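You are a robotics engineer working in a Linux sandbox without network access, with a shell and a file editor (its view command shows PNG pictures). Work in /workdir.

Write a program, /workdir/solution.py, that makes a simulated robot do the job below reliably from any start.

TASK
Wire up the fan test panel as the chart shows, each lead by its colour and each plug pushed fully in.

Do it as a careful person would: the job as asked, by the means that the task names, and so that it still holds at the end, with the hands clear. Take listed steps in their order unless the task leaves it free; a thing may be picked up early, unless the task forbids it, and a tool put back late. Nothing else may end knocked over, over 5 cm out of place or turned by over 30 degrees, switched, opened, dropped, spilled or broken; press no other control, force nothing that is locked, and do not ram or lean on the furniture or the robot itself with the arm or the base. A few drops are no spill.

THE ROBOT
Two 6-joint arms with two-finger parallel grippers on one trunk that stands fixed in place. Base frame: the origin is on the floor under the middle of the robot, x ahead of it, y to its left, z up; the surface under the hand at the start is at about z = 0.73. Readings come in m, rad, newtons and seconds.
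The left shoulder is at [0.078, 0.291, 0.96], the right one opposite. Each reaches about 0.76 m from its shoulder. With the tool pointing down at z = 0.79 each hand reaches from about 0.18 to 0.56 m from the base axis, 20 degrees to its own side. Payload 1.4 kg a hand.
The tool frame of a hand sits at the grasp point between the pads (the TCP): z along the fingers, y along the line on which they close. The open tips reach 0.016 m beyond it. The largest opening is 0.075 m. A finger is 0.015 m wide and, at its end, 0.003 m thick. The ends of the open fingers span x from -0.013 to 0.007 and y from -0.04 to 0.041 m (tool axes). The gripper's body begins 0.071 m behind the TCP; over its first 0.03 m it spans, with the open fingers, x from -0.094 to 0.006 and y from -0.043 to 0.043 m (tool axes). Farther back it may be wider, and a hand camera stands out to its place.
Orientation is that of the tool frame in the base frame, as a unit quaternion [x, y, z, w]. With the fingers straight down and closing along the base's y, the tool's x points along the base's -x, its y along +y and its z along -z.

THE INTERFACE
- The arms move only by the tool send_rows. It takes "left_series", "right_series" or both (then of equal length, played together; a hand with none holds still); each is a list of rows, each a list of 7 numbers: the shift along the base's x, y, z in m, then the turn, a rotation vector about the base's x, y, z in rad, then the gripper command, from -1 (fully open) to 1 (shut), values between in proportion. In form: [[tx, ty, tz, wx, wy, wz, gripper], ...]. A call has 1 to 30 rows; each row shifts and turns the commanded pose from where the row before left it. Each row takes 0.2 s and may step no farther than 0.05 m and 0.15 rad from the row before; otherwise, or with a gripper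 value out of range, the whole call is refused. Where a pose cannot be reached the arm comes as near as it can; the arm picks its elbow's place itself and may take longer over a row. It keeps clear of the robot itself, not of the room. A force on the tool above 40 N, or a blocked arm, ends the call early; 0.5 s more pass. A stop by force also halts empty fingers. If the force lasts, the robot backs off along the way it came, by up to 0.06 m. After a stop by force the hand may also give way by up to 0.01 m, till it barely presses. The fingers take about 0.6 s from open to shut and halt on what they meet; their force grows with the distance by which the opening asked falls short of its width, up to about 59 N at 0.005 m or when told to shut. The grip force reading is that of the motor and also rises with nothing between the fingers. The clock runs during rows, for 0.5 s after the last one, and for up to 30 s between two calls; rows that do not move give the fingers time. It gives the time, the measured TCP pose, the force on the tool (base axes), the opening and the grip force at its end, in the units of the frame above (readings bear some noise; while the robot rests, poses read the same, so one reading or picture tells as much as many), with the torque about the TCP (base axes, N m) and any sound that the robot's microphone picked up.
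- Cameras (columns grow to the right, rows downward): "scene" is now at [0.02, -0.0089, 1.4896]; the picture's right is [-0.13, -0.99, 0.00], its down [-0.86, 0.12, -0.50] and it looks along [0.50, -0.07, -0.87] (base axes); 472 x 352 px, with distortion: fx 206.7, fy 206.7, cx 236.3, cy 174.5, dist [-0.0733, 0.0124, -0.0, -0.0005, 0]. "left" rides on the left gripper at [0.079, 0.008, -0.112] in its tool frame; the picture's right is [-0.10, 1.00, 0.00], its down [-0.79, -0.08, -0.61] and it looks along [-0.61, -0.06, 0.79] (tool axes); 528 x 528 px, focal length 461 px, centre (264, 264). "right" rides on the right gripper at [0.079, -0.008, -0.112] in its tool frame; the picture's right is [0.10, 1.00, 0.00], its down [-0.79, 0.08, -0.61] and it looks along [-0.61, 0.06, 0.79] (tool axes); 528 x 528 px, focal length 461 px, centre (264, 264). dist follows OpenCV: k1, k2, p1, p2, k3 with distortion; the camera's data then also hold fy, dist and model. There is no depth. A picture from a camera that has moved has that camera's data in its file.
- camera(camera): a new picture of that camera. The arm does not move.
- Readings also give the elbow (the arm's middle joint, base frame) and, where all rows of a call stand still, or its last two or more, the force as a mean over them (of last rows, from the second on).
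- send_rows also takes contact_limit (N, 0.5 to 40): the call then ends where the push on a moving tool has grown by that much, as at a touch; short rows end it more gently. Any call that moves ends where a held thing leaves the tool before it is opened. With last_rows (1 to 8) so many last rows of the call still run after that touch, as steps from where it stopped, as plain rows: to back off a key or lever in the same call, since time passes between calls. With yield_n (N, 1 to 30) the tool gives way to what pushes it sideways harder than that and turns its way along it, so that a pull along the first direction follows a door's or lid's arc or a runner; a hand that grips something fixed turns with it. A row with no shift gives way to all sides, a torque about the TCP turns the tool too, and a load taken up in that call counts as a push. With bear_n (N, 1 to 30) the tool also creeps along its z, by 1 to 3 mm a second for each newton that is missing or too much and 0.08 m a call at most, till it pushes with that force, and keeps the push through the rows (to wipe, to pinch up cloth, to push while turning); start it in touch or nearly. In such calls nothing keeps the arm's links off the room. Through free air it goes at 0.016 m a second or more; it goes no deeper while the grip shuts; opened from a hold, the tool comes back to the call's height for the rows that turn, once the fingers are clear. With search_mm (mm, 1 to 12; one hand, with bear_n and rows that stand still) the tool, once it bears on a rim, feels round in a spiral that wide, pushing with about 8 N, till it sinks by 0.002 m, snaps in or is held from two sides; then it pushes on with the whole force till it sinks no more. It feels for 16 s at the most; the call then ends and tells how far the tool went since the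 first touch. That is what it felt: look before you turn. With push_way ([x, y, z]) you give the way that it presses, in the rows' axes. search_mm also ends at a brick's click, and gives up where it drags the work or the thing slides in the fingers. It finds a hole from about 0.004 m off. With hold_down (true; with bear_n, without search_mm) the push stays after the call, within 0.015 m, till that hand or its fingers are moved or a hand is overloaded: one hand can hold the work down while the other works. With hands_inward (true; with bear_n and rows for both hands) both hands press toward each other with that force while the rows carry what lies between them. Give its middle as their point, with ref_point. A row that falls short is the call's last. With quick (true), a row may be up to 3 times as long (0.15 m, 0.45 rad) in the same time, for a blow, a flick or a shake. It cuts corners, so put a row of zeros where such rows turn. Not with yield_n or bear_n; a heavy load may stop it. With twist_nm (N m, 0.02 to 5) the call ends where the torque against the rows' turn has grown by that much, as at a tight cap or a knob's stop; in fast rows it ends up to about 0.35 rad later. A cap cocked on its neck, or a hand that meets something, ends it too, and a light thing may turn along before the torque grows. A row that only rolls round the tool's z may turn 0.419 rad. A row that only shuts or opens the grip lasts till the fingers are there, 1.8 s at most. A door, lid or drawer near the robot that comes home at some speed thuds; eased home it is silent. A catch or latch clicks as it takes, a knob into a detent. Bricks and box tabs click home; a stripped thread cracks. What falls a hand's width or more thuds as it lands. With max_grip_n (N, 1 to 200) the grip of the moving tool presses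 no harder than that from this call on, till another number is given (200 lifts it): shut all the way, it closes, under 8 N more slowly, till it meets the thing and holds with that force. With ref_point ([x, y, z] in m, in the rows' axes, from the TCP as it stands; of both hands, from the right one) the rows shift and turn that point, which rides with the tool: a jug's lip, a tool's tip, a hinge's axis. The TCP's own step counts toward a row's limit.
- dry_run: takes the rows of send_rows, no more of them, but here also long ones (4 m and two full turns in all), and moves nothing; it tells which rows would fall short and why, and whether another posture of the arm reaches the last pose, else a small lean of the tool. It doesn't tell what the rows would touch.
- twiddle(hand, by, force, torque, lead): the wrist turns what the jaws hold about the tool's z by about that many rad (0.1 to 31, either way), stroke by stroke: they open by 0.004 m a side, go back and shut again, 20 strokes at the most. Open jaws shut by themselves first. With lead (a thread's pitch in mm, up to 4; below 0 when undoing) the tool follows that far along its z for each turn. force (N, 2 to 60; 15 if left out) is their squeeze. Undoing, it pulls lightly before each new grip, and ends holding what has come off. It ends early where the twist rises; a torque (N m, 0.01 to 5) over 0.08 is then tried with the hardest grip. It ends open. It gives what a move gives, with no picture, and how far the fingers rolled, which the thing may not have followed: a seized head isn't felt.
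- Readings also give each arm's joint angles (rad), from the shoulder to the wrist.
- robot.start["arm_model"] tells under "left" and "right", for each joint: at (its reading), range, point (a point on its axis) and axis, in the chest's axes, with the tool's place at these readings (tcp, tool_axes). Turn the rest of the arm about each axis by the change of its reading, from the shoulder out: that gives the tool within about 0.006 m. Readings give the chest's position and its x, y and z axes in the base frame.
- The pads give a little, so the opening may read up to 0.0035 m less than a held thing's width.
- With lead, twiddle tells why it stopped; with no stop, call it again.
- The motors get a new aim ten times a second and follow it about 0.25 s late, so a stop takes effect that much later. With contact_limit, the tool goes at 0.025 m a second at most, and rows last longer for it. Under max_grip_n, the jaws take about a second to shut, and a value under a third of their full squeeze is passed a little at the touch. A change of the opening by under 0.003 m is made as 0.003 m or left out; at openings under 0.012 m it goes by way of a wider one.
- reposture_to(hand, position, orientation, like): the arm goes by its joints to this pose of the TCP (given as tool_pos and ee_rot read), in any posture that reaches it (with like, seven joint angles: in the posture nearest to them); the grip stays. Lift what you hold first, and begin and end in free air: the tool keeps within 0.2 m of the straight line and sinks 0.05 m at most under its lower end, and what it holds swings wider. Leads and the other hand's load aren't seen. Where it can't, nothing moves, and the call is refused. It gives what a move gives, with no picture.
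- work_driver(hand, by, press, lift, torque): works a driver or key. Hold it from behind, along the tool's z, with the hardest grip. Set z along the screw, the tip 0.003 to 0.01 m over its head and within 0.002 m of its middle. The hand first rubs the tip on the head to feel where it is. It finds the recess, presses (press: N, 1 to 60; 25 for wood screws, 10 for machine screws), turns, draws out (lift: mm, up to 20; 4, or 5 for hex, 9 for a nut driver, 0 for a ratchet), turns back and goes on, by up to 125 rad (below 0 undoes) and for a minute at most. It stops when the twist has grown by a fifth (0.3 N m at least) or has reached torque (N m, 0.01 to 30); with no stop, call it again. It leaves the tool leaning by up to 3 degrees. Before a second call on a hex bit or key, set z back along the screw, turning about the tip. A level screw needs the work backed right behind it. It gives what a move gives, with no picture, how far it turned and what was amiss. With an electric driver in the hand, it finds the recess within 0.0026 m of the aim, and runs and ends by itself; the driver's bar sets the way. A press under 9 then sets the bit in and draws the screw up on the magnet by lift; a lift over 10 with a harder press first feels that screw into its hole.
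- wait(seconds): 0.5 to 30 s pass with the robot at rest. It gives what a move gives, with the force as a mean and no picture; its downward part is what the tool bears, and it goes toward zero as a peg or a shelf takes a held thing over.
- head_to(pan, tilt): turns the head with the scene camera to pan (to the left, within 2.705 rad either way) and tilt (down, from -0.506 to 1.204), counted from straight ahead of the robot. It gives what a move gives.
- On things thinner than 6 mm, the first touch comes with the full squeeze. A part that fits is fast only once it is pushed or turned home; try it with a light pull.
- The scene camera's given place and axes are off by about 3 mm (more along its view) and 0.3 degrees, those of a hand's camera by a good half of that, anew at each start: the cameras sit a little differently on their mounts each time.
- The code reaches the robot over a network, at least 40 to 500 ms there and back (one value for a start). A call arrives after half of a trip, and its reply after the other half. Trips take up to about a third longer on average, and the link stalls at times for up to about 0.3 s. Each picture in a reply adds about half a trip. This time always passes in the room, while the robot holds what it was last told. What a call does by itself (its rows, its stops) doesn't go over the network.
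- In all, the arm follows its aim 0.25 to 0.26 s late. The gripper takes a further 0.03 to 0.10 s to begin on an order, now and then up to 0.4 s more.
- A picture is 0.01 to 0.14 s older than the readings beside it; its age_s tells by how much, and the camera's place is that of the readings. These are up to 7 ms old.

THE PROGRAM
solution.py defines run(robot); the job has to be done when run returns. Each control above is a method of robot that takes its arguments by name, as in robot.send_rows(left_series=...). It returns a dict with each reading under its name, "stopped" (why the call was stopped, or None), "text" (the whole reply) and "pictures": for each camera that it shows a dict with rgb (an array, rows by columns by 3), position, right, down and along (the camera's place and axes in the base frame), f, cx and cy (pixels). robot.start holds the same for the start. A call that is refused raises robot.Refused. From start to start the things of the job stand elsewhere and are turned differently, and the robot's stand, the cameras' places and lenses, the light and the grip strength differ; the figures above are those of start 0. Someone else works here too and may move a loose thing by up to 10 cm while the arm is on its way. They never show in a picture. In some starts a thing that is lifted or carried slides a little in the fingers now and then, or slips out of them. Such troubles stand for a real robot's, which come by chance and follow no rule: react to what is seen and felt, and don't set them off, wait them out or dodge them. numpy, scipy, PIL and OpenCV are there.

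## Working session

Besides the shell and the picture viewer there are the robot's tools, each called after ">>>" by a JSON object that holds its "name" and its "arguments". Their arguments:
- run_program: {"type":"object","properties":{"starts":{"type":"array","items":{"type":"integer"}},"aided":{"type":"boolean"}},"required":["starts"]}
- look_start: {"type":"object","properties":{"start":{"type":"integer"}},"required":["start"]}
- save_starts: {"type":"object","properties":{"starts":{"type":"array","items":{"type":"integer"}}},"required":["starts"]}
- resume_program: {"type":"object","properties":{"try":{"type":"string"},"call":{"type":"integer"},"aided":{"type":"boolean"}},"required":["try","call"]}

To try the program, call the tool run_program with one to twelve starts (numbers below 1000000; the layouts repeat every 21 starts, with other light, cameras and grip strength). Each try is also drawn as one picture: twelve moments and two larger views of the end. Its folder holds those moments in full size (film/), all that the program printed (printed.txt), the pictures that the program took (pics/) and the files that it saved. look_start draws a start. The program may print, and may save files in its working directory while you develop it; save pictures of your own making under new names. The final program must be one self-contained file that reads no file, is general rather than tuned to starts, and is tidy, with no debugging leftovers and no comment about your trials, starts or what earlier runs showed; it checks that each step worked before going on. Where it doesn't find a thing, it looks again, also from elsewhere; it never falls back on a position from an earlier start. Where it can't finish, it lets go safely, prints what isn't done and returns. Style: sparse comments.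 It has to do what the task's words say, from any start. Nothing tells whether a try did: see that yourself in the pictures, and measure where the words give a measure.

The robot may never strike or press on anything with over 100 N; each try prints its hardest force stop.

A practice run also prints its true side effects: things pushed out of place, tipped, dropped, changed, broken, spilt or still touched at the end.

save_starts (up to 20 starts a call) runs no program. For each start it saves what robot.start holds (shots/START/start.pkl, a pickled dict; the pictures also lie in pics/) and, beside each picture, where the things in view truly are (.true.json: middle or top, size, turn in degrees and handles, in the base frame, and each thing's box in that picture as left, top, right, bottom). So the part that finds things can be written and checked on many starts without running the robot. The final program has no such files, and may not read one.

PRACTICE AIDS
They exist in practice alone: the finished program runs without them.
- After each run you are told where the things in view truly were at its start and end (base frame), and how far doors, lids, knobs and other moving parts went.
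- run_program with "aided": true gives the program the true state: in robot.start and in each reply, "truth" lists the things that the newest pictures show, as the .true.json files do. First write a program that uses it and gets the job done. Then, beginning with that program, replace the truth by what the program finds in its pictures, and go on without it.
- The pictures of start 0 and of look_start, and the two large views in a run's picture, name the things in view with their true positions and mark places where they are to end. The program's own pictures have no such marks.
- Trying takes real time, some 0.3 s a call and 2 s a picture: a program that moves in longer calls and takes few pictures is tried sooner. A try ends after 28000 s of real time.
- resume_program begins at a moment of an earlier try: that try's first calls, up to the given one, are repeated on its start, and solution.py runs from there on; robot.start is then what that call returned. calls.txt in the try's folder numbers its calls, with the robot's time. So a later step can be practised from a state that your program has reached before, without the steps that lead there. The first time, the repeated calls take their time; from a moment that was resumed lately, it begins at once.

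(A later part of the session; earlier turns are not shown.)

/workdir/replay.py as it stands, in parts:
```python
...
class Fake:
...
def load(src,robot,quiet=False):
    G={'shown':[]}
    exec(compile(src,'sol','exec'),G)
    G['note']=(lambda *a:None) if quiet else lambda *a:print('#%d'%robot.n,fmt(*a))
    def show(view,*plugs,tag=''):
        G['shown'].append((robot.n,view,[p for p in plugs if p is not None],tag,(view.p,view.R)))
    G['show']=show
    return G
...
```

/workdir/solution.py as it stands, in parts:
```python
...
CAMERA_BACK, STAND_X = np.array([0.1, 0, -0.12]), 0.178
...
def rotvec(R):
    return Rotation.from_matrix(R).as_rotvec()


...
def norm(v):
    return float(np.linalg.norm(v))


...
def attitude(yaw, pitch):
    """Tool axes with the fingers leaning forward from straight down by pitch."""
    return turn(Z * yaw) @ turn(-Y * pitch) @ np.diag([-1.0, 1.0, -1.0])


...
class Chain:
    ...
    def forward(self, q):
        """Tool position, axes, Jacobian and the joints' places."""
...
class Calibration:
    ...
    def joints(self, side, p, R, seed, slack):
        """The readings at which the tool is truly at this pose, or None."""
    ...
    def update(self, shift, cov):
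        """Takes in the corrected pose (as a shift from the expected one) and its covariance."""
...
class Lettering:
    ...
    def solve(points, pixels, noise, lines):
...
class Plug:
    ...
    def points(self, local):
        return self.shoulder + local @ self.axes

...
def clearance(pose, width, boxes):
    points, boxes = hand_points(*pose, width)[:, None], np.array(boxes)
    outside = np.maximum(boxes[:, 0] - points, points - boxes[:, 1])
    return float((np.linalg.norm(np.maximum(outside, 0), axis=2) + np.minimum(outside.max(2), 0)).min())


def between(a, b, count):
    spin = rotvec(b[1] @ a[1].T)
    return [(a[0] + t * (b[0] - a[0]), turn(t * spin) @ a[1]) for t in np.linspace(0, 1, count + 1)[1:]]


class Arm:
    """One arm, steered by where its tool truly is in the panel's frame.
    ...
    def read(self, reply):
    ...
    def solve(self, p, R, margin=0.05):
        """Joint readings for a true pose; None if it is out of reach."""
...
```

```bash
cd /workdir && for r in 2 4; do echo == $r; grep -E 'ORDER|PLAN|MOVE|SETBACK|RESULT|TROUBLE|SLID|PUSH AGAIN|pinched|gaps|^cord' runs/011_start$r/notes.txt | cut -c1-170; done
```

```text
== 2
ORDER ('black', 'green', 'red', 'white', 'yellow', 'blue', 'orange')
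PLAN black RUN [-78.93   1.09   6.54] -19.995  try 0
RESULT RUN True
SETBACK no free way for the hand
SETBACK no free way for the hand
SETBACK no free way for the hand
SETBACK no free way for the hand
SETBACK no free way for the hand
SETBACK no free way for the hand
SETBACK no free way for the hand
SETBACK no free way for the hand
SETBACK no free way for the hand
SETBACK no free way for the hand
SETBACK no free way for the hand
SETBACK no free way for the hand
SETBACK no free way for the hand
SETBACK no free way for the hand
SETBACK no free way for the hand
SETBACK no free way for the hand
SETBACK no free way for the hand
SETBACK no free way for the hand
SETBACK no free way for the hand
PLAN red IN [-92.8  219.59   6.22] -4.076  try 0
RESULT IN True
PLAN red L [-86.29 290.55   6.12] 4.398  try 0
RESULT L True
PLAN white 1 [-57.28 -32.55   6.48] 2.563  try 0
RESULT 1 True
PLAN white LOW [ -11.93 -126.17    6.36] -21.078  try 0
RESULT LOW True
PLAN yellow 2 [-79.29 384.13   6.69] -17.928  try 0
RESULT 2 True
PLAN yellow MID [-67.57 449.24   6.59] 58.651  try 0
SETBACK the pin did not find the socket
PLAN yellow MID [-114.56  -90.45    6.27] -60.683  try 0
SETBACK the pin did not find the socket
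PLAN yellow MID [-113.22  -79.7     6.27] -58.754  try 1
RESULT MID True
PLAN blue COM [-133.13 -198.24    6.23] 29.310  try 0
RESULT COM True
PLAN blue N [ -99.02 -269.74    6.57] -45.485  try 0
MOVE blue by barrel [-170.   100.     6.5]
SETBACK no free way for the hand
SETBACK no free way for the hand
SETBACK no free way for the hand
SETBACK no free way for the hand
SETBACK no free way for the hand
SETBACK no free way for the hand
SETBACK no free way for the hand
SETBACK no free way for the hand
PLAN orange AUX [-187.65 -309.69    6.4 ] 11.244  try 0
TROUBLE stopped in row 10 (right hand): the arm was blocked; the commanded pose is now the measured one []
TROUBLE stopped in row 11 (right hand): the arm was blocked; the commanded pose is now the measured one []
TROUBLE stopped in row 10 (right hand): the arm was blocked; the commanded pose is now the measured one []
TROUBLE stopped in row 10 (right hand): the arm was blocked; the commanded pose is now the measured one []
TROUBLE stopped in row 10 (right hand): the arm was blocked; the commanded pose is now the measured one []
RESULT AUX False
PLAN orange A [-176.63 -390.99    5.98] -65.087  try 0
SLID [ 1.57 -0.07 -2.93]
SETBACK the pin did not find the socket
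PLAN orange A [ -86.17 -272.61    6.34] -18.586  try 0
TROUBLE stopped in row 10 (right hand): the arm was blocked; the commanded pose is now the measured one []
TROUBLE stopped in row 10 (right hand): the arm was blocked; the commanded pose is now the measured one []
TROUBLE stopped in row 9 (right hand): the arm was blocked; the commanded pose is now the measured one []
TROUBLE stopped in row 10 (right hand): the arm was blocked; the commanded pose is now the measured one []
TROUBLE stopped in row 10 (right hand): the arm was blocked; the commanded pose is now the measured one []
TROUBLE stopped in row 10 (right hand): the arm was blocked; the commanded pose is now the measured one []
RESULT A False
gaps {'L': np.float64(-0.9), '1': np.float64(0.2)}
gaps {'L': np.float64(-0.9), 'IN': np.float64(-1.1), '1': np.float64(0.4), '2': np.float64(0.5)}
gaps {'2': np.float64(0.9), 'COM': np.float64(-1.5), 'LOW': np.float64(0.5), 'MID': np.float64(0.2), 'AUX': np.float64(2.9)}
gaps {'MID': np.float64(0.3), 'AUX': np.float64(3.0), 'RUN': np.float64(-0.9), 'A': np.float64(4.5)}
PUSH AGAIN AUX 0.003
TROUBLE stopped in row 11 (right hand): the arm was blocked; the commanded pose is now the measured one []
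PUSH AGAIN A 0.004
TROUBLE stopped in row 11 (right hand): the arm was blocked; the commanded pose is now the measured one []
TROUBLE stopped in row 10 (right hand): the arm was blocked; the commanded pose is now the measured one []
PLAN black B [-50.4   89.7    6.24] 14.631 by cord try 0
SETBACK no free way for the hand
PLAN black B [-53.22  89.52   7.3 ] 16.295 by cord try 1
SETBACK no free way for the hand
PLAN black B [-90.61  72.8    6.26] 15.464 by cord try 0
SETBACK no free way for the hand
PLAN black B [-50.55  89.85   6.26] 14.982  try 2
TROUBLE stopped in row 10 (right hand): the arm was blocked; the commanded pose is now the measured one []
TROUBLE stopped in row 10 (right hand): the arm was blocked; the commanded pose is now the measured one []
TROUBLE stopped in row 10 (right hand): the arm was blocked; the commanded pose is now the measured one []
TROUBLE stopped in row 10 (right hand): the arm was blocked; the commanded pose is now the measured one []
TROUBLE stopped in row 10 (right hand): the arm was blocked; the commanded pose is now the measured one []
TROUBLE stopped in row 10 (right hand): the arm was blocked; the commanded pose is now the measured one []
RESULT B False
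PLAN green 3 [-125.42  147.92    6.  ] 18.096  try 0
TROUBLE stopped in row 12 (left hand): the arm was blocked; the commanded pose is now the measured one []
RESULT 3 True
PLAN green HIGH [-117.98 -130.94    6.63] -59.004 by cord try 0
cord 0.8136241 0.500
pinched 2.200
MOVE green by cord [-110.  -220.     6.5]
PLAN green HIGH [-136.04 -204.32    6.5 ] -38.227  try 0
RESULT HIGH True
PLAN blue N [-110.93   40.81    6.88] 36.550 by cord try 0
cord 0.805868 1.000
pinched 3.200
MOVE blue by cord [-110.   160.     6.5]
PLAN blue N [-160.53  107.05    6.29] 45.137  try 0
TROUBLE stopped in row 11 (left hand): the arm was blocked; the commanded pose is now the measured one []
RESULT N True
gaps {'L': np.float64(-1.0), 'N': np.float64(0.7)}
gaps {'L': np.float64(0.0), 'IN': np.float64(-1.0), '1': np.float64(0.5), '2': np.float64(0.7)}
gaps {'3': np.float64(-1.8), 'COM': np.float64(-1.2)}
gaps {'2': np.float64(0.4), 'COM': np.float64(-1.4), 'LOW': np.float64(0.3), 'MID': np.float64(0.5), 'HIGH': np.float64(0.6)}
gaps {'LOW': np.float64(0.2), 'HIGH': np.float64(0.8), 'AUX': np.float64(0.2), 'RUN': np.float64(-1.0), 'B': np.float64(3.5)}
gaps {'AUX': np.float64(0.3), 'A': np.float64(1.6), 'B': np.float64(3.9)}
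PUSH AGAIN A 0.002
TROUBLE stopped in row 10 (right hand): the arm was blocked; the commanded pose is now the measured one []
TROUBLE stopped in row 10 (right hand): the arm was blocked; the commanded pose is now the measured one []
TROUBLE stopped in row 10 (right hand): the arm was blocked; the commanded pose is now the measured one []
PUSH AGAIN B 0.004
TROUBLE stopped in row 11 (right hand): the arm was blocked; the commanded pose is now the measured one []
gaps {'L': np.float64(0.5), 'N': np.float64(0.7), '1': np.float64(0.4)}
gaps {'L': np.float64(0.7), 'IN': np.float64(-1.2), '1': np.float64(0.5), '2': np.float64(0.6)}
gaps {'3': np.float64(-2.1), 'COM': np.float64(-1.3)}
gaps {'COM': np.float64(-1.5), 'LOW': np.float64(0.2), 'MID': np.float64(0.4), 'HIGH': np.float64(0.4)}
gaps {'LOW': np.float64(0.2), 'HIGH': np.float64(0.7), 'AUX': np.float64(0.3), 'RUN': np.float64(-1.2), 'B': np.float64(-1.2)}
gaps {'A': np.float64(0.8), 'B': np.float64(-1.4)}
PUSH AGAIN A 0.001
TROUBLE stopped in row 10 (right hand): the arm was blocked; the commanded pose is now the measured one []
TROUBLE stopped in row 11 (right hand): the arm was blocked; the commanded pose is now the measured one []
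TROUBLE stopped in row 10 (right hand): the arm was blocked; the commanded pose is now the measured one []
== 4
ORDER ('black', 'green', 'white', 'yellow', 'red', 'blue', 'orange')
PLAN black RUN [-90.37 -54.96   6.16] -22.315  try 0
TROUBLE stopped in row 10 (right hand): the arm was blocked; the commanded pose is now the measured one []
TROUBLE stopped in row 10 (right hand): the arm was blocked; the commanded pose is now the measured one []
TROUBLE stopped in row 10 (right hand): the arm was blocked; the commanded pose is now the measured one []
TROUBLE stopped in row 10 (right hand): the arm was blocked; the commanded pose is now the measured one []
TROUBLE stopped in row 10 (right hand): the arm was blocked; the commanded pose is now the measured one []
RESULT RUN False
PLAN black B [-63.02  16.4    6.25] 30.634  try 0
TROUBLE stopped in row 10 (right hand): the arm was blocked; the commanded pose is now the measured one []
TROUBLE stopped in row 10 (right hand): the arm was blocked; the commanded pose is now the measured one []
TROUBLE stopped in row 10 (right hand): the arm was blocked; the commanded pose is now the measured one []
TROUBLE stopped in row 10 (right hand): the arm was blocked; the commanded pose is now the measured one []
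RESULT B True
PLAN green HIGH [-74.11  73.77   5.87] -13.000  try 0
SETBACK no free way for the hand
PLAN green HIGH [-74.26  73.71   5.91] -12.871  try 1
SETBACK no free way for the hand
PLAN green HIGH [-74.21  73.69   5.9 ] -13.050 by cord try 2
SETBACK no free way for the hand
PLAN green HIGH [-74.39  73.76   5.97] -13.054 by cord try 3
SETBACK no free way for the hand
PLAN green 3 [-58.68 140.06   5.94] -13.245  try 0
SETBACK no free way for the hand
SETBACK no free way for the hand
SETBACK no free way for the hand
SETBACK no free way for the hand
SETBACK no free way for the hand
SETBACK no free way for the hand
PLAN white LOW [-103.99  -94.53    6.67] 4.941  try 0
RESULT LOW True
SETBACK no free way for the hand
SETBACK no free way for the hand
SETBACK no free way for the hand
SETBACK no free way for the hand
SETBACK no free way for the hand
SETBACK no free way for the hand
SETBACK no free way for the hand
SETBACK no free way for the hand
SETBACK no free way for the hand
PLAN yellow 2 [-156.35  329.9     6.79] -12.559 by cord try 0
cord 0.85249156 1.500
pinched 2.900
MOVE yellow by cord [-90.  340.    6.5]
PLAN yellow 2 [-88.75 338.81   6.64] 6.804  try 0
RESULT 2 True
PLAN yellow MID [-151.81  416.6     6.42] 40.619  try 0
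RESULT MID True
PLAN red L [-12.22 253.89   6.41] -25.755  try 0
TROUBLE stopped in row 10 (left hand): the arm was blocked; the commanded pose is now the measured one []
TROUBLE stopped in row 10 (left hand): the arm was blocked; the commanded pose is now the measured one []
TROUBLE stopped in row 10 (left hand): the arm was blocked; the commanded pose is now the measured one []
TROUBLE stopped in row 10 (left hand): the arm was blocked; the commanded pose is now the measured one []
TROUBLE stopped in row 10 (left hand): the arm was blocked; the commanded pose is now the measured one []
RESULT L True
PLAN red IN [-61.78 154.71   6.3 ] -28.756 by cord try 0
cord 0.849251 -2.000
pinched 1.600
MOVE red by cord [-130.   120.     6.5]
PLAN red IN [-143.22   89.94    5.92] -52.275  try 0
TROUBLE stopped in row 10 (left hand): the arm was blocked; the commanded pose is now the measured one []
TROUBLE stopped in row 11 (left hand): the arm was blocked; the commanded pose is now the measured one []
RESULT IN True
PLAN blue COM [ -79.96 -228.68    6.18] -32.427  try 0
SETBACK the plug has left the fingers
PLAN blue COM [ -45.54 -266.04    6.33] -38.141  try 0
TROUBLE stopped in row 1 (right hand): the arm was blocked; the commanded pose is now the measured one []
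SETBACK stopped in front of the socket
PLAN blue COM [-76.06 -36.55   5.76] 41.608  try 0
TROUBLE stopped in row 12 (right hand): the arm was blocked; the commanded pose is now the measured one []
TROUBLE stopped in row 13 (right hand): the arm was blocked; the commanded pose is now the measured one []
RESULT COM True
PLAN blue N [-117.44 -288.69    6.4 ] -46.204  try 0
SETBACK no free way for the hand
PLAN blue N [-117.49 -288.66    6.36] -46.362  try 1
SETBACK no free way for the hand
PLAN blue N [-117.5  -288.54    6.27] -46.354 by cord try 2
cord 0.855518 -1.000
pinched 2.000
MOVE blue by cord [-130.   -40.     6.5]
SETBACK no free way for the hand
SETBACK no free way for the hand
SETBACK no free way for the hand
SETBACK no free way for the hand
PLAN orange AUX [-111.02 -343.45    6.19] -15.620  try 0
RESULT AUX True
PLAN orange A [-134.11 -415.34    6.54] -56.108  try 0
RESULT A True
gaps {'L': np.float64(-1.1)}
gaps {'L': np.float64(-0.8), 'IN': np.float64(-1.3), '2': np.float64(0.2)}
gaps {'COM': np.float64(-1.5), 'LOW': np.float64(0.7), 'MID': np.float64(0.4)}
gaps {'LOW': np.float64(0.6), 'AUX': np.float64(0.3), 'RUN': np.float64(5.7), 'B': np.float64(-1.3)}
gaps {'A': np.float64(-1.3), 'B': np.float64(-1.0)}
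PUSH AGAIN RUN 0.006
TROUBLE stopped in row 10 (right hand): the arm was blocked; the commanded pose is now the measured one []
TROUBLE stopped in row 10 (right hand): the arm was blocked; the commanded pose is now the measured one []
PLAN green 3 [-59.06 140.23   6.42] -10.795  try 1
RESULT 3 True
PLAN green HIGH [-61.27  76.7    6.82] 23.845 by cord try 0
cord 0.8206766 0.000
pinched 1.600
MOVE green by cord [-150.    80.     6.5]
PLAN green HIGH [-142.8    49.28    6.37] -15.784  try 0
RESULT HIGH True
PLAN white 1 [ -78.61 -164.14    6.65] -26.591 by cord try 0
cord 0.776706 0.500
pinched 1.900
MOVE white by cord [-150.    60.     6.5]
SETBACK no free way for the hand
SETBACK no free way for the hand
SETBACK no free way for the hand
SETBACK no free way for the hand
SETBACK no free way for the hand
SETBACK no free way for the hand
SETBACK no free way for the hand
SETBACK no free way for the hand
SETBACK no free way for the hand
SETBACK no free way for the hand
SETBACK no free way for the hand
SETBACK no free way for the hand
SETBACK no free way for the hand
SETBACK no free way for the hand
SETBACK no free way for the hand
SETBACK no free way for the hand
SETBACK no free way for the hand
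SETBACK no free way for the hand
SETBACK no free way for the hand
SETBACK no free way for the hand
SETBACK no free way for the hand
SETBACK no free way for the hand
SETBACK no free way for the hand
SETBACK no free way for the hand
SETBACK no free way for the hand
SETBACK no free way for the hand
SETBACK no free way for the hand
SETBACK no free way for the hand
SETBACK no free way for the hand
SETBACK no free way for the hand
SETBACK no free way for the hand
SETBACK no free way for the hand
SETBACK no free way for the hand
SETBACK no free way for the hand
SETBACK no free way for the hand
SETBACK no free way for the hand
gaps {'3': np.float64(1.0), 'LOW': np.float64(0.9), 'MID': np.float64(0.3), 'HIGH': np.float64(-1.9)}
gaps {'LOW': np.float64(0.6), 'HIGH': np.float64(-1.2), 'AUX': np.float64(0.1), 'RUN': np.float64(-1.0), 'B': np.float64(-1.2)}
gaps {'A': np.float64(0.1), 'B': np.float64(-1.1)}
SETBACK no free way for the hand
SETBACK no free way for the hand
SETBACK no free way for the hand
SETBACK no free way for the hand
SETBACK no free way for the hand
SETBACK no free way for the hand
SETBACK no free way for the hand
SETBACK no free way for the hand
SETBACK no free way for the hand
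SETBACK no free way for the hand
SETBACK no free way for the hand
SETBACK no free way for the hand
SETBACK no free way for the hand
SETBACK no free way for the hand
SETBACK no free way for the hand
SETBACK no free way for the hand
SETBACK no free way for the hand
SETBACK no free way for the hand
SETBACK no free way for the hand
SETBACK no free way for the hand
gaps {'L': np.float64(-0.9)}
gaps {'L': np.float64(-1.0), 'IN': np.float64(-1.2), '2': np.float64(0.3)}
gaps {'IN': np.float64(-1.1), '3': np.float64(0.9), 'COM': np.float64(-1.2)}
gaps {'3': np.float64(0.7), 'COM': np.float64(-1.7), 'LOW': np.float64(0.8), 'MID': np.float64(0.4), 'HIGH': np.float64(-1.7), 'RUN': np.float64(-1.0)}
gaps {'LOW': np.float64(0.6), 'HIGH': np.float64(-1.2), 'AUX': np.float64(0.2), 'RUN': np.float64(-1.0), 'B': np.float64(-1.0)}
gaps {'A': np.float64(-1.2), 'B': np.float64(-1.0)}
```

View /workdir/runs/011_start2/film.png

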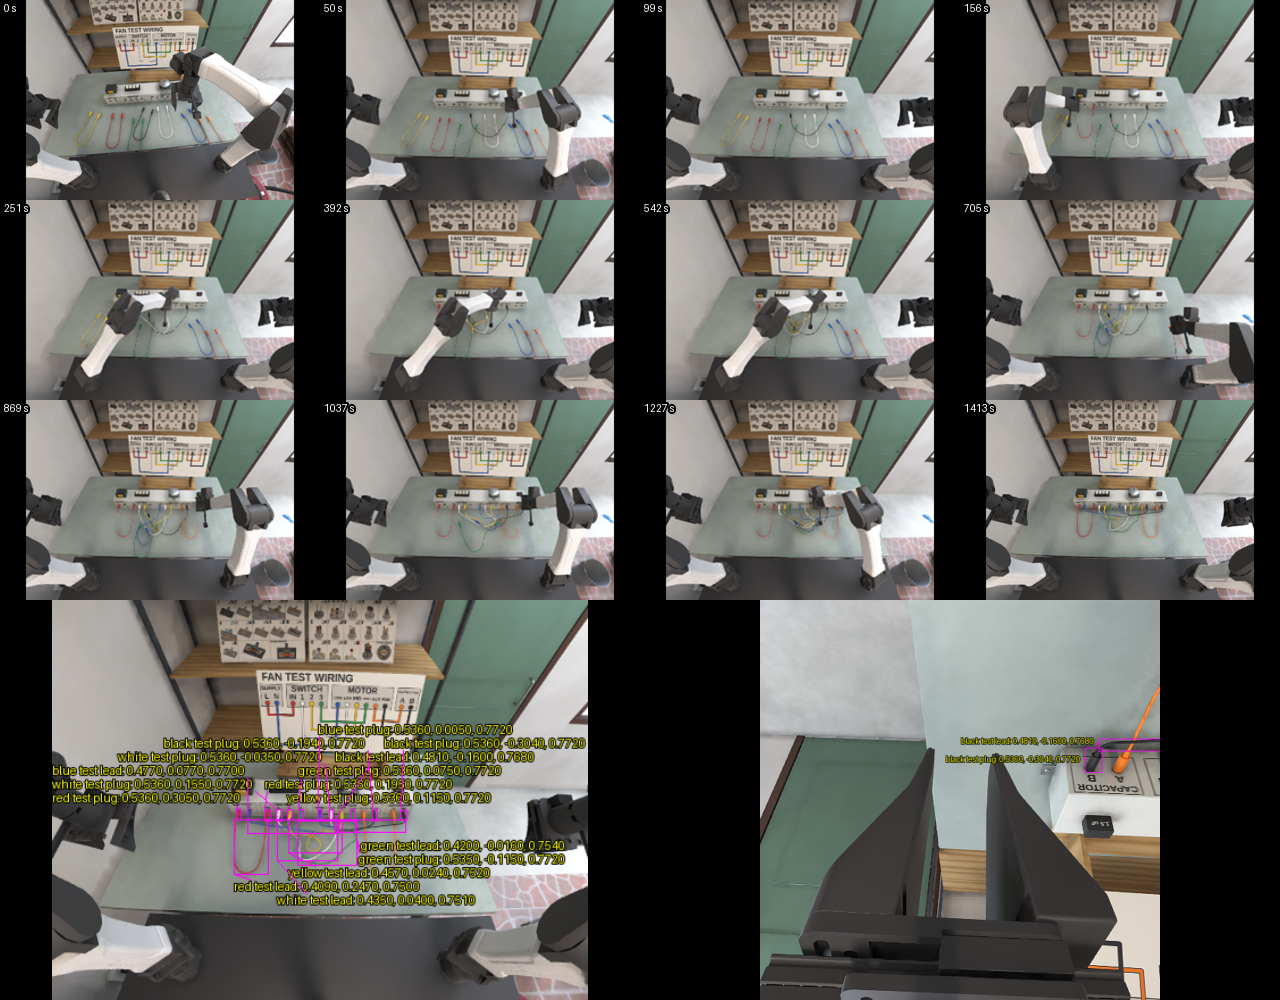

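View /workdir/runs/011_start4/film.png

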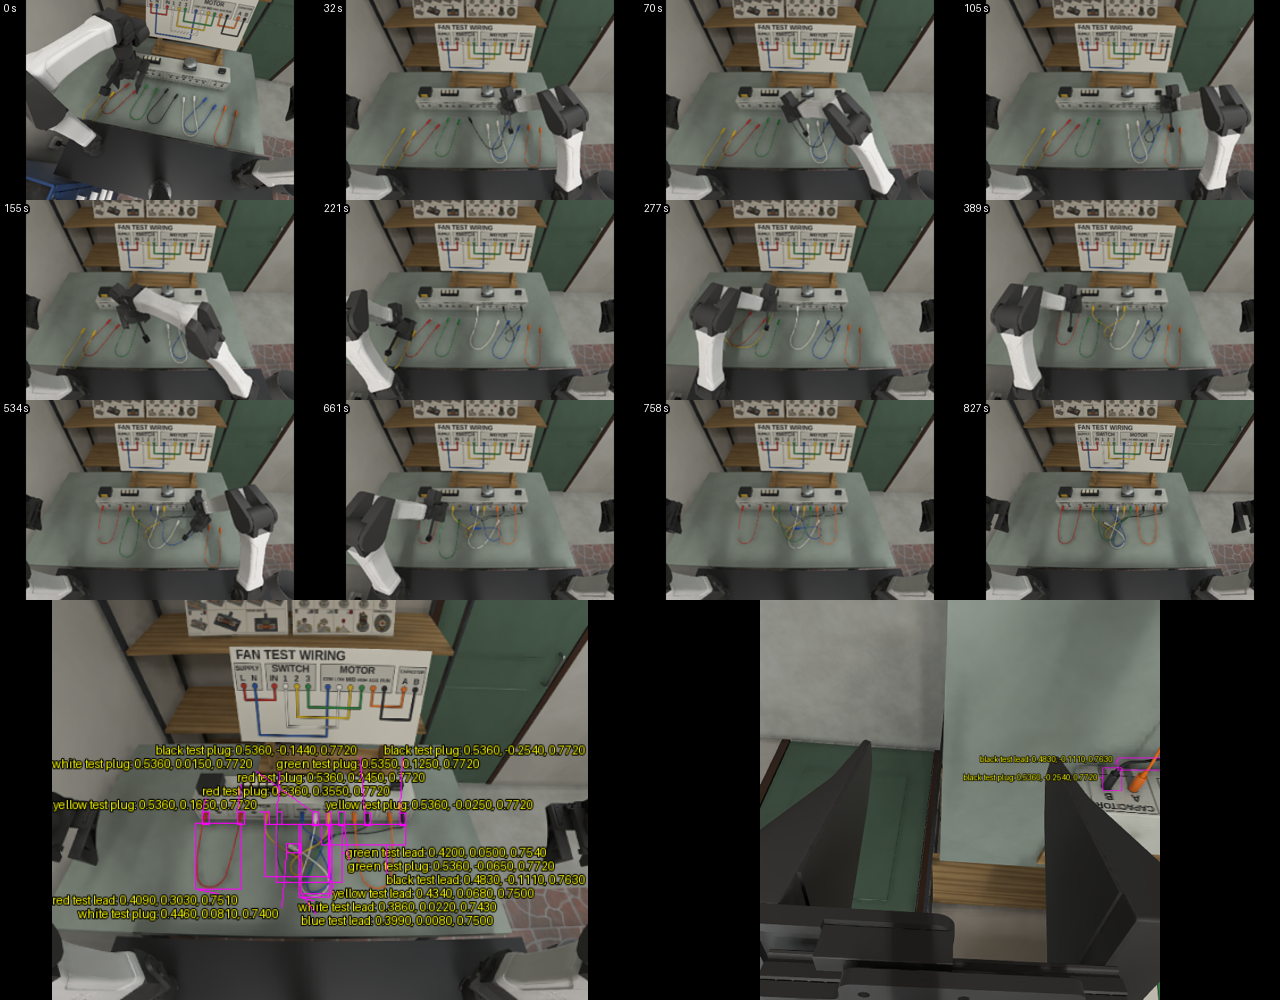

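```bash
cd /workdir && ls -la --time-style=full-iso runs/011_start2 runs/011_start4 | grep -E 'notes|film.png|calls|solution'; ls -la --time-style=full-iso runs/011_start2/pics | sed -n '4p;$p'; ls -la --time-style=full-iso runs/011_start4/pics | sed -n '4p;$p'; ls runs/011_start2/pics | wc -l; cat truthlib.py g34.py
```

```text
-rw-r--r--  1 agent agent   18728 1970-01-01 00:00:00.000000000 +0000 calls.txt
-rw-r--r--  1 agent agent 1339009 1970-01-01 00:00:00.000000000 +0000 film.png
-rw-r--r--  1 agent agent  156501 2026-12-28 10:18:36.272990580 +0000 notes.txt
-rw-r--r--  1 agent agent   85481 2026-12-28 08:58:58.267924278 +0000 solution.py
-rw-r--r--  1 agent agent   12662 1970-01-01 00:00:00.000000000 +0000 calls.txt
-rw-r--r--  1 agent agent 1231940 1970-01-01 00:00:00.000000000 +0000 film.png
-rw-r--r--  1 agent agent  107553 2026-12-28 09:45:12.138837064 +0000 notes.txt
-rw-r--r--  1 agent agent   85481 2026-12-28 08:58:58.618420067 +0000 solution.py
-rw-r--r-- 1 agent agent    196 1970-01-01 00:00:00.000000000 +0000 000_left.json
-rw-r--r-- 1 agent agent 257958 1970-01-01 00:00:00.000000000 +0000 932_scene.png
-rw-r--r-- 1 agent agent    198 1970-01-01 00:00:00.000000000 +0000 000_left.json
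-rw-r--r-- 1 agent agent 240694 1970-01-01 00:00:00.000000000 +0000 653_scene.png
396
from look import *
import functools
def origin(r):
    """true panel origin in the base frame, from seated plugs"""
    if hasattr(r,'o'): return r.o
    seen=[t for n,k,x in r.rb.log if isinstance(x,dict) for t in x.get('truth',[]) if 'plug' in t['name'] and abs(t['centre'][2]-.772)<.0006]
    est=[l for l in open(r.d+'/notes.txt') if l.startswith('panel')][-1]
    est=np.array([float(v) for v in est.split('[')[1].split(']')[0].split()])/1000
    r.o=np.array([round(est[0]/.01)*.01,round(est[1]/.01)*.01,.73])
    c=np.array([t['centre'] for t in seen if abs(t['centre'][0]+.014-est[0])<.012])
    if len(c):
        dy=c[:,1,None]-SOCKET_Y-est[1]; dy=dy[np.arange(len(c)),abs(dy).argmin(1)]
        r.o=np.array([np.median(c[:,0])+.014,est[1]+np.median(dy),.73])
    return r.o
def true_plugs(r,e,colour=None):
    out=[]
    for t in r.truth(e) or []:
        if 'plug' in t['name'] and (colour is None or t['name'].startswith(colour)):
            c=np.array(t['centre'])-origin(r); way=heading(np.radians(t['yaw']+90)); 
            if way[0]<0: way=-way
            p=Plug(t['name'].split()[0],c+way*.01375,way,1.0); p.c=c; p.tilt=t['tilt']; out.append(p)
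    return out
def entries(names,tag,reg=None):
    for n in names:
        r=Run(n)
        for e in r.pics(tag=tag):
            if reg is None or e['reg']==reg: yield r,e
R8=[f'008_start{s}' for s in (0,2,3,4,5,10)]
from truthlib import *
import re
for n in sys.argv[1:] or R8:
    r=Run(n); L=open(r.d+'/notes.txt').read().split('\n'); o=origin(r)
    call=None; out=[]
    for i,l in enumerate(L):
        m=re.match(r'\s+#(\d+) ',l)
        if m: call=int(m[1])
        if re.match(r'seat \d+ ',l):
            f=int(l.split()[1]); n_,k,rep=r.rb.log[call-1]; side=list(k)[0][:-7]; tp=np.array(rep[side+'_tool_pos'])
            def tr(rep):
                pl=[t for t in rep.get('truth',[]) if 'plug' in t['name']]; t=min(pl,key=lambda t:norm(t['centre']-tp-[.02,0,-.01]))
                return None if norm(t['centre']-tp-[.02,0,-.01])>.025 else '%d/%+d/%+d'%(round((t['centre'][0]-o[0])*1000+28),t['tilt']-90,(t['yaw']+180)%180-90)
            if f==21:
                if out: print(*out)
                out=[n[-7:],call,side[0],'y%.2f'%tp[1],tr(r.rb.log[call-2][2]),'|']; snapped=False
            if not snapped: out.append(f"{f}:{tr(rep)}{'*' if 'snap' in l else ''}{'S' if rep['stopped'] else ''} z{float(l.split('[')[1].split(']')[0].split()[2]):.1f}")
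            snapped=snapped or 'snap' in l
    print(*out)
```

```bash
cd /workdir && grep -n -B12 -A3 -m1 'no free way' runs/011_start2/notes.txt | cut -c1-200; grep -E '^seat|^test|RESULT|PLAN|PUSH' runs/011_start4/notes.txt | cut -c1-120
```

```text
182-right look None at [-267.01 -303.96  167.84]
183-found
184-   #63 send_rows t=99.3 
185-      right at [-287.89 -477.06  297.86] lag [ 7.21  0.23 -1.66  0.58 -7.07  4.22] F [-1.5  4.2 -3.9] w 74.500 
186-   #64 camera t=None 
187-green [-160.    130.    -10.      0.79] [-168.     18.    -20.      0.79]
188-blue [-128.   -274.     30.      0.85] [-160.   -214.     30.      0.85]
189-black [-76.    62.    10.     0.97] [ -14.   -218.    -10.      0.64] [-170.     40.   -160.      0.34] [-214.   -310.     10.      0.31]
190-white [-80.   -44.     0.     0.89] [ -76.   -112.      0.      0.87] [  92.   -388.      0.      0.81] [  68.   -388.    180.      0.79]
191-yellow [-98.  384.  -20.    0.8] [-74.   448.   -20.     0.65]
192-orange [-208.   -386.     10.      0.65] [-220.   -322.    180.      0.47]
193-red [-106.    282.      0.      0.86] [-114.    214.      0.      0.86]
194:SETBACK no free way for the hand
195-SETBACK no free way for the hand
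196-SETBACK no free way for the hand
197-SETBACK no free way for the hand
PLAN black RUN [-90.37 -54.96   6.16] -22.315  try 0
test touched 1.764 tip [5.35 0.38 1.07] 
seat 21 tip [9.27 0.98 4.4 ] 
seat 24 tip [9.97 0.91 3.6 ] 
seat 27 tip [9.37 0.63 2.85] 
seat 30 tip [9.39 0.54 2.47] 
seat 34 tip [9.4  0.8  2.11] 
seat 34 tip [9.68 0.34 2.18] 
seat 38 tip [10.5   0.09  2.3 ] 
RESULT RUN False
PLAN black B [-63.02  16.4    6.25] 30.634  try 0
test touched 1.939 tip [4.66 0.33 0.68] 
test touched 0.984 tip [3.51 0.58 1.1 ] 
test touched -0.642 tip [-0.62  0.28  2.01] 
test touched 2.334 tip [7.06 0.8  1.28] 
seat 21 tip [9.17 1.68 2.59] 
seat 24 tip [9.71 0.6  2.82] 
seat 27 tip [9.53 0.71 2.19] 
seat 30 tip [9.48 0.96 2.26] 
seat 34 tip [9.33 1.19 2.42] 
seat 34 tip [13.23  1.67  2.45] snap
RESULT B True
PLAN green HIGH [-74.11  73.77   5.87] -13.000  try 0
PLAN green HIGH [-74.26  73.71   5.91] -12.871  try 1
PLAN green HIGH [-74.21  73.69   5.9 ] -13.050 by cord try 2
PLAN green HIGH [-74.39  73.76   5.97] -13.054 by cord try 3
PLAN green 3 [-58.68 140.06   5.94] -13.245  try 0
PLAN white LOW [-103.99  -94.53    6.67] 4.941  try 0
test touched -0.509 tip [1.26 2.51 1.85] 
test touched 2.158 tip [7.94 0.74 3.92] 
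seat 21 tip [12.54  2.2   3.36] snap
RESULT LOW True
PLAN yellow 2 [-156.35  329.9     6.79] -12.559 by cord try 0
PLAN yellow 2 [-88.75 338.81   6.64] 6.804  try 0
test touched 0.843 tip [2.2  1.2  1.38] 
test touched 0.766 tip [1.66 0.59 1.71] 
test touched 0.653 tip [2.13 0.73 2.37] 
test touched 0.966 tip [6.8  0.16 1.8 ] 
seat 21 tip [11.61 -0.41  2.35] snap
RESULT 2 True
PLAN yellow MID [-151.81  416.6     6.42] 40.619  try 0
test touched 1.307 tip [ 7.6  -0.44  2.59] 
seat 21 tip [13.26  0.65  1.71] snap
RESULT MID True
PLAN red L [-12.22 253.89   6.41] -25.755  try 0
test touched 2.272 tip [7.59 2.44 4.93] 
seat 21 tip [8.48 1.14 3.98] 
seat 24 tip [8.82 1.26 3.16] 
seat 27 tip [9.02 1.13 3.29] 
seat 30 tip [9.24 0.93 3.12] 
seat 34 tip [9.31 1.02 3.05] 
seat 34 tip [13.61  1.05  3.1 ] snap
RESULT L True
PLAN red IN [-61.78 154.71   6.3 ] -28.756 by cord try 0
PLAN red IN [-143.22   89.94    5.92] -52.275  try 0
test touched 3.103 tip [7.48 0.42 1.82] 
seat 21 tip [11.69  0.66  2.89] 
seat 24 tip [12.01  0.36  2.43] 
seat 27 tip [11.3   0.87  1.73] 
seat 30 tip [15.32  1.6   1.38] snap
RESULT IN True
PLAN blue COM [ -79.96 -228.68    6.18] -32.427  try 0
PLAN blue COM [ -45.54 -266.04    6.33] -38.141  try 0
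PLAN blue COM [-76.06 -36.55   5.76] 41.608  try 0
test touched 2.825 tip [4.04 0.83 0.78] 
test touched 2.381 tip [3.89 0.27 0.85] 
test touched 1.189 tip [6.   0.15 5.38] 
seat 21 tip [7.86 0.51 4.98] 
seat 24 tip [8.09 0.6  4.35] 
seat 27 tip [8.11 0.69 4.21] 
seat 30 tip [ 8.39 -0.12  3.62] 
seat 34 tip [12.88 -0.59  3.  ] snap
RESULT COM True
PLAN blue N [-117.44 -288.69    6.4 ] -46.204  try 0
PLAN blue N [-117.49 -288.66    6.36] -46.362  try 1
PLAN blue N [-117.5  -288.54    6.27] -46.354 by cord try 2
PLAN orange AUX [-111.02 -343.45    6.19] -15.620  try 0
test touched 1.350 tip [1.31 2.02 1.72] 
test touched 1.556 tip [7.03 1.49 0.22] 
seat 21 tip [13.71  1.26  2.64] snap
RESULT AUX True
PLAN orange A [-134.11 -415.34    6.54] -56.108  try 0
test touched 1.066 tip [3.77 0.91 2.04] 
test touched -0.104 tip [8.03 1.94 0.67] 
seat 21 tip [12.97  2.67  0.94] snap
RESULT A True
PUSH AGAIN RUN 0.006
seat 24 tip [ 9.88 -0.12  0.97] 
seat 30 tip [14.07  0.28  3.59] snap
PLAN green 3 [-59.06 140.23   6.42] -10.795  try 1
test touched 1.358 tip [ 7.93 -0.79  2.87] 
seat 21 tip [12.94  1.44  5.13] snap
RESULT 3 True
PLAN green HIGH [-61.27  76.7    6.82] 23.845 by cord try 0
PLAN green HIGH [-142.8    49.28    6.37] -15.784  try 0
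test touched 2.410 tip [2.17 3.24 4.75] 
test touched -0.896 tip [6.   0.43 2.5 ] 
seat 21 tip [8.7  1.01 4.54] 
seat 24 tip [9.05 0.94 3.81] 
seat 27 tip [9.43 0.62 3.1 ] 
seat 30 tip [13.56  0.84  2.9 ] snap
RESULT HIGH True
PLAN white 1 [ -78.61 -164.14    6.65] -26.591 by cord try 0
```

```bash
cd /workdir && cat replay.py look.py; sed -n 150,184p runs/011_start2/notes.txt | cut -c1-180; python3 g34.py 011_start2 011_start4
```

```text
import pickle,glob,sys,os,build,numpy as np,cv2
np.set_printoptions(suppress=True,linewidth=200,precision=2)
class End(BaseException): pass
class Fake:
    class Refused(Exception): pass
    def __init__(s,d,upto=10**9):
        s.start,s.log=pickle.load(open(d+'/log.pkl','rb')); s.n=0; s.upto=upto
        files={c:[f for f in sorted(glob.glob(f'{d}/pics/*_{c}.png'),key=lambda f:int(os.path.basename(f).split('_')[0])) if not os.path.basename(f).startswith('000_')] for c in ('left','right','scene')}
        for name,k,r in s.log:
            if isinstance(r,dict):
                for c,p in r['pictures'].items(): p['file']=files[c].pop(0)
    def __getattr__(s,name):
        def call(**k):
            if s.n>=min(len(s.log),s.upto) or s.log[s.n][0]!=name: print('replay ends at',s.n,name); raise End
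            r=s.log[s.n][2]; s.n+=1
            if isinstance(r,str): raise s.Refused(r)
            return {**r,'pictures':{c:{**p,'rgb':cv2.imread(p['file'])[...,::-1].copy()} for c,p in r['pictures'].items()}}
        return call
def fmt(*a): return ' '.join(np.array2string(np.asarray(x),precision=2,suppress_small=True,max_line_width=200) if isinstance(x,np.ndarray) else '%.3f'%x if isinstance(x,float) else str(x) for x in a)
def load(src,robot,quiet=False):
    G={'shown':[]}
    exec(compile(src,'sol','exec'),G)
    G['note']=(lambda *a:None) if quiet else lambda *a:print('#%d'%robot.n,fmt(*a))
    def show(view,*plugs,tag=''):
        G['shown'].append((robot.n,view,[p for p in plugs if p is not None],tag,(view.p,view.R)))
    G['show']=show
    return G
def render(G,item,crop=None,scale=2):
    n,v,plugs,tag,(v.p,v.R)=item
    hand=v.dist is None; H,W=v.grey.shape
    im=v.rgb[...,::-1].astype(np.uint8); im=cv2.resize(im[::-1,::-1] if hand else im,None,fx=scale,fy=scale,interpolation=cv2.INTER_CUBIC)
    px=lambda u:tuple(np.round((((np.array([W,H])-.5-u) if hand else u+.5)*scale-.5)).clip(-9999,9999).astype(int).tolist())
    for pl in plugs:
        pts,_=G['plug_outline'](v,pl)
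        for u in v.project(pl.points(pts)): cv2.circle(im,px(u),0 if scale<3 else 1,(255,0,255),-1)
        cv2.circle(im,px(v.project(pl.shoulder+pl.way*.014)),2,(255,255,0),-1)
    for k in range(14): cv2.drawMarker(im,px(v.project(G['socket'](k))),(0,255,0),0,5)
    if crop: im=im[crop[1]*scale:crop[3]*scale,crop[0]*scale:crop[2]*scale].copy()
    cv2.putText(im,f'#{n} {tag}'+('' if v.registered or not hand else ' UNREG'),(5,18),0,.6,(0,255,255),2)
    return im
def sheet(ims,cols,out='/workdir/v/a.png'):
    h,w=max(i.shape[0] for i in ims),max(i.shape[1] for i in ims)
    ims=[np.pad(i,((0,h-i.shape[0]),(0,w-i.shape[1]),(0,0))) for i in ims]
    while len(ims)%cols: ims.append(np.zeros_like(ims[0]))
    cv2.imwrite(out,np.vstack([np.hstack(ims[i:i+cols]) for i in range(0,len(ims),cols)]))
def replay(d,upto=10**9,own=False,extra=(),quiet=False):
    rb=Fake(d,upto)
    src=open(d+'/solution.py').read().split('import pickle as _pickle')[0] if own else build.source(extra)
    G=load(src,rb,quiet)
    try: G['run'](rb)
    except End: pass
    return G,rb
from replay import *
G=load(build.source(),None,quiet=True); globals().update({k:v for k,v in G.items() if k not in('run','shown')})
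class Run:
    def __init__(s,name):
        s.d='/workdir/runs/'+name; s.rb=Fake(s.d); s.shown=pickle.load(open(s.d+'/shown.pkl','rb'))
    def view(s,e):
        n,c=e['id']; pic=dict(s.rb.log[n-1][2]['pictures'][c]); pic['rgb']=cv2.imread(pic['file'])[...,::-1]
        v=View(pic,e['p'],e['R']); v.tool=e['tool']; v.registered=e['reg']
        if e['width'] is not None: v.mask_fingers(e['width'])
        return v
    def plugs(s,e): return [Plug(*p) for p in e['plugs']]
    def truth(s,e): return s.rb.log[e['id'][0]-1][2].get('truth')
    def at(s,n): return [e for e in s.shown if e['id'][0]==n][-1]
    def pics(s,lo=0,hi=10**9,tag=None):
        last={}
        for e in s.shown:
            if lo<=e['id'][0]<=hi and (tag is None or any(e['tag'].startswith(t) for t in tag.split(','))): last[e['id']]=e
        return list(last.values())
    def draw(s,e,crop=None,scale=1,plugs=None,v=None):
        v=v or s.view(e)
        if v.dist is not None: crop,scale=(70,135,400,285),max(2,scale)
        return render(G,(e['id'][0],v,s.plugs(e) if plugs is None else plugs,s.d.split('start')[-1]+' '+e['tag'],(v.p,v.R)),crop or (0,130,528,528),scale)
if __name__=='__main__':
    r=Run(sys.argv[1]); es=r.pics(int(sys.argv[2]),int(sys.argv[3]),sys.argv[4] if len(sys.argv)>4 else None)
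    ims=[r.draw(e) for e in es[:16]]; ims=[cv2.resize(i,(528,int(528*i.shape[0]/i.shape[1]))) for i in ims]; sheet(ims,4 if len(ims)>9 else 3); print(len(es))
      right at [ -44.42 -194.93   52.37] lag [-2.71 12.18 -7.7  36.47 -4.45 -2.31] F [-5.2 -1.   0.2] w 11.900 
   #52 camera t=None 
right look [-0.22  0.15 -0.22 -0.02 -0.    0.04] at [ -44.53 -195.03   52.4 ]
fits 0.846 0.833 [-0.45 -0.17  5.12]
held [-19.52   0.07  27.39] [-0.83  0.    0.56] tip [   1.54 -194.97   43.12]
steer [1.54 0.03 2.92] error [-0.03 -2.92]
   #53 send_rows t=78.2 
      right at [ -44.8  -194.89   52.07] lag [-2.58 18.43 -8.66 37.12 -4.47 -2.32] F [-2.9 -0.3  0.8] w 11.900 
steer [1.27 0.19 2.56] error [-0.19 -2.56]
   #54 send_rows t=79.2 
      right at [ -43.83 -194.53   51.29] lag [-2.79 19.37 -5.49 39.62 -4.41 -3.32] F [-2.7 -0.4  0.5] w 11.900 
steer [2.24 0.53 1.83] error [-0.53 -1.83]
   #55 send_rows t=80.4 
      right at [ -43.39 -194.55   51.13] lag [-2.39 22.12 -5.15 41.88 -4.54 -3.3 ] F [-3.3 -0.2  1.4] w 11.900 
steer [2.7  0.49 1.74] error [-0.49 -1.74]
   #56 send_rows t=82.8 
      right at [ -38.93 -194.43   50.81] lag [ 1.69 14.21  0.03 59.19  0.49 -3.31] F [0.8 2.3 0.1] w 11.900 
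test touched 2.704 tip [7.28 0.62 0.2 ] 
   #57 send_rows t=86.6 
      right at [ -34.36 -194.59   51.5 ] lag [  4.1   -1.05 -10.08  37.6    6.9    1.39] F [ 0.4 -0.6 -3. ] w 11.900 
seat 21 tip [11.69  0.67  0.11] 
   #58 send_rows t=90.4 
      right at [ -32.39 -193.57   51.75] lag [-1.85 -1.3   2.34  6.69  4.85 -2.02] F [-5.4 -1.7 -1.8] w 11.900 snap
seat 24 tip [13.49  1.66 -0.45] snap
RESULT RUN True
   #59 send_rows t=91.9 
      right at [ -32.62 -193.5    51.8 ] lag [ 1.    0.55 -0.66 -0.36  1.65  0.1 ] F [-1.1 -0.4 -0.7] w 23.800 
   #60 send_rows t=93.4 
      right at [ -52.26 -194.67   93.59] lag [  6.07 -22.45  -1.65   1.37   6.67   6.87] F [ 3.  -0.3 -3. ] w 23.800 
   #61 send_rows t=95.8 
      right at [-267.54 -303.77  167.69] lag [ 2.26  0.62  5.56 -2.3  -4.97 -4.47] F [3.5 1.2 0.6] w 74.500 
   #62 camera t=None 
right look None at [-267.01 -303.96  167.84]
found
   #63 send_rows t=99.3 
_start2 57 r y-0.20 8/+3/+0 | 21:12/+2/+0 z0.1 24:14/+1/+0* z-0.5
_start2 80 l y0.19 8/+3/+0 | 21:10/+1/+0 z1.4 24:14/-2/+0* z2.6
_start2 103 l y0.31 8/-2/+0 | 21:10/-3/+0 z4.0 24:14/-2/+0* z3.6
_start2 124 l y0.16 8/+3/+0 | 21:12/-1/+0 z2.1 24:14/-1/+0* z3.1
_start2 153 l y-0.04 6/+1/+0 | 21:10/+0/+0 z0.9 24:11/+0/+0 z1.6 27:14/-1/+0* z1.6
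_start2 177 l y0.12 9/+1/-1 | 21:14/-2/+0* z4.2
_start2 404 l y-0.08 8/+1/+0 | 21:11/+0/+0 z0.9 24:14/+1/+0* z0.9
_start2 426 r y-0.00 None | 21:None z3.3 24:None z2.9 27:None* z3.0Traceback (most recent call last):
  File "/workdir/g34.py", line 10, in <module>
    f=int(l.split()[1]); n_,k,rep=r.rb.log[call-1]; side=list(k)[0][:-7]; tp=np.array(rep[side+'_tool_pos'])
                                                                                      ~~~^^^^^^^^^^^^^^^^^^
KeyError: '_tool_pos'
```

```bash
cd /workdir && cat > g38.py <<'E'
from replay import *
import re
d='runs/011_start2'
rb=Fake(d,70); src=open(d+'/solution.py').read().split('import pickle as _pickle')[0]
G=load(src,rb,True); globals().update({k:v for k,v in G.items() if k not in('run','shown')})
old=Arm.route
def route(self,goal,boxes,start=None):
    try: return old(self,goal,boxes,start)
    except Setback:
        st=start or self.pose
        print(self.side,st[0]*1000,np.degrees(rotvec(st[1]@attitude(0,0).T)),goal[0]*1000,np.degrees(rotvec(goal[1]@attitude(0,0).T)))
        for p in between(st,goal,12):
            q=self.calibration.joints(self.side,*p,self.q,np.zeros(2))
            tcp,tool=self.chain.forward(q)[:2]; cam=tcp+tool@CAMERA_BACK
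            print(p[0]*1000,q,self.solve(*p,margin=0) is not None,'cam',cam,norm((cam-self.chain.points[0])[:2]),clearance(p,.075,boxes))
        print(self.chain.range.T, self.calibration.x[:4]); pickle.dump((self.calibration.x,rb.start),open('cal.pkl','wb'))
        raise End
Arm.route=route
try: G['run'](rb)
except End: pass
E
python3 g38.py
```

```text
right [-287.89 -477.06  297.86] [ -3.4  -17.88  -5.14] [-223.   51.  165.] [0. 0. 0.]
[-282.48 -433.05  286.79] [-0.53 -0.12  1.79  1.28  1.47 -0.53] True cam [ 0.15 -0.43  1.11] 0.15609937570818128 0.31231510622781394
[-277.07 -389.05  275.72] [-0.35 -0.16  1.86  1.26  1.52 -0.36] True cam [ 0.16 -0.39  1.1 ] 0.12928483634892973 0.29654848598126937
[-271.67 -345.04  264.64] [-0.16 -0.16  1.9   1.24  1.57 -0.19] False cam [ 0.16 -0.34  1.1 ] 0.11302561608653772 0.2856833672186199
[-266.26 -301.04  253.57] [ 0.02 -0.12  1.91  1.23  1.6  -0.02] False cam [ 0.17 -0.3   1.09] 0.1120999818543782 0.2750456426997574
[-260.85 -257.03  242.5 ] [ 0.18 -0.06  1.9   1.21  1.63  0.14] True cam [ 0.18 -0.26  1.08] 0.1268671665481962 0.2614467262224593
[-255.44 -213.03  231.43] [0.33 0.03 1.86 1.2  1.63 0.28] True cam [ 0.19 -0.22  1.07] 0.1528395926514477 0.24740355999656038
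[-250.04 -169.02  220.36] [0.45 0.14 1.79 1.19 1.63 0.39] True cam [ 0.2  -0.18  1.07] 0.1853460721081859 0.23348152573038836
[-244.63 -125.02  209.29] [0.56 0.26 1.68 1.19 1.63 0.49] True cam [ 0.21 -0.13  1.06] 0.22150312061862631 0.2197089079604362
[-239.22  -81.01  198.21] [0.64 0.4  1.55 1.21 1.61 0.57] True cam [ 0.21 -0.09  1.05] 0.2597579177837943 0.20612074493516566
[-233.81  -37.01  187.14] [0.71 0.55 1.38 1.25 1.59 0.63] True cam [ 0.22 -0.05  1.04] 0.299261900187401 0.19276092635660802
[-228.41    7.    176.07] [0.77 0.71 1.15 1.33 1.57 0.68] True cam [ 0.23 -0.01  1.03] 0.33949585562190476 0.17968502013230048
[-223.   51.  165.] [0.82 0.92 0.83 1.45 1.55 0.73] True cam [0.24 0.03 1.02] 0.38001252275104264 0.1669640679906906
[[-2.58 -1.54  0.03 -1.54  0.03 -2.06]
 [ 3.02  2.06  3.05  1.54  3.11  2.06]] [0.56 0.01 0.73 0.01]
```

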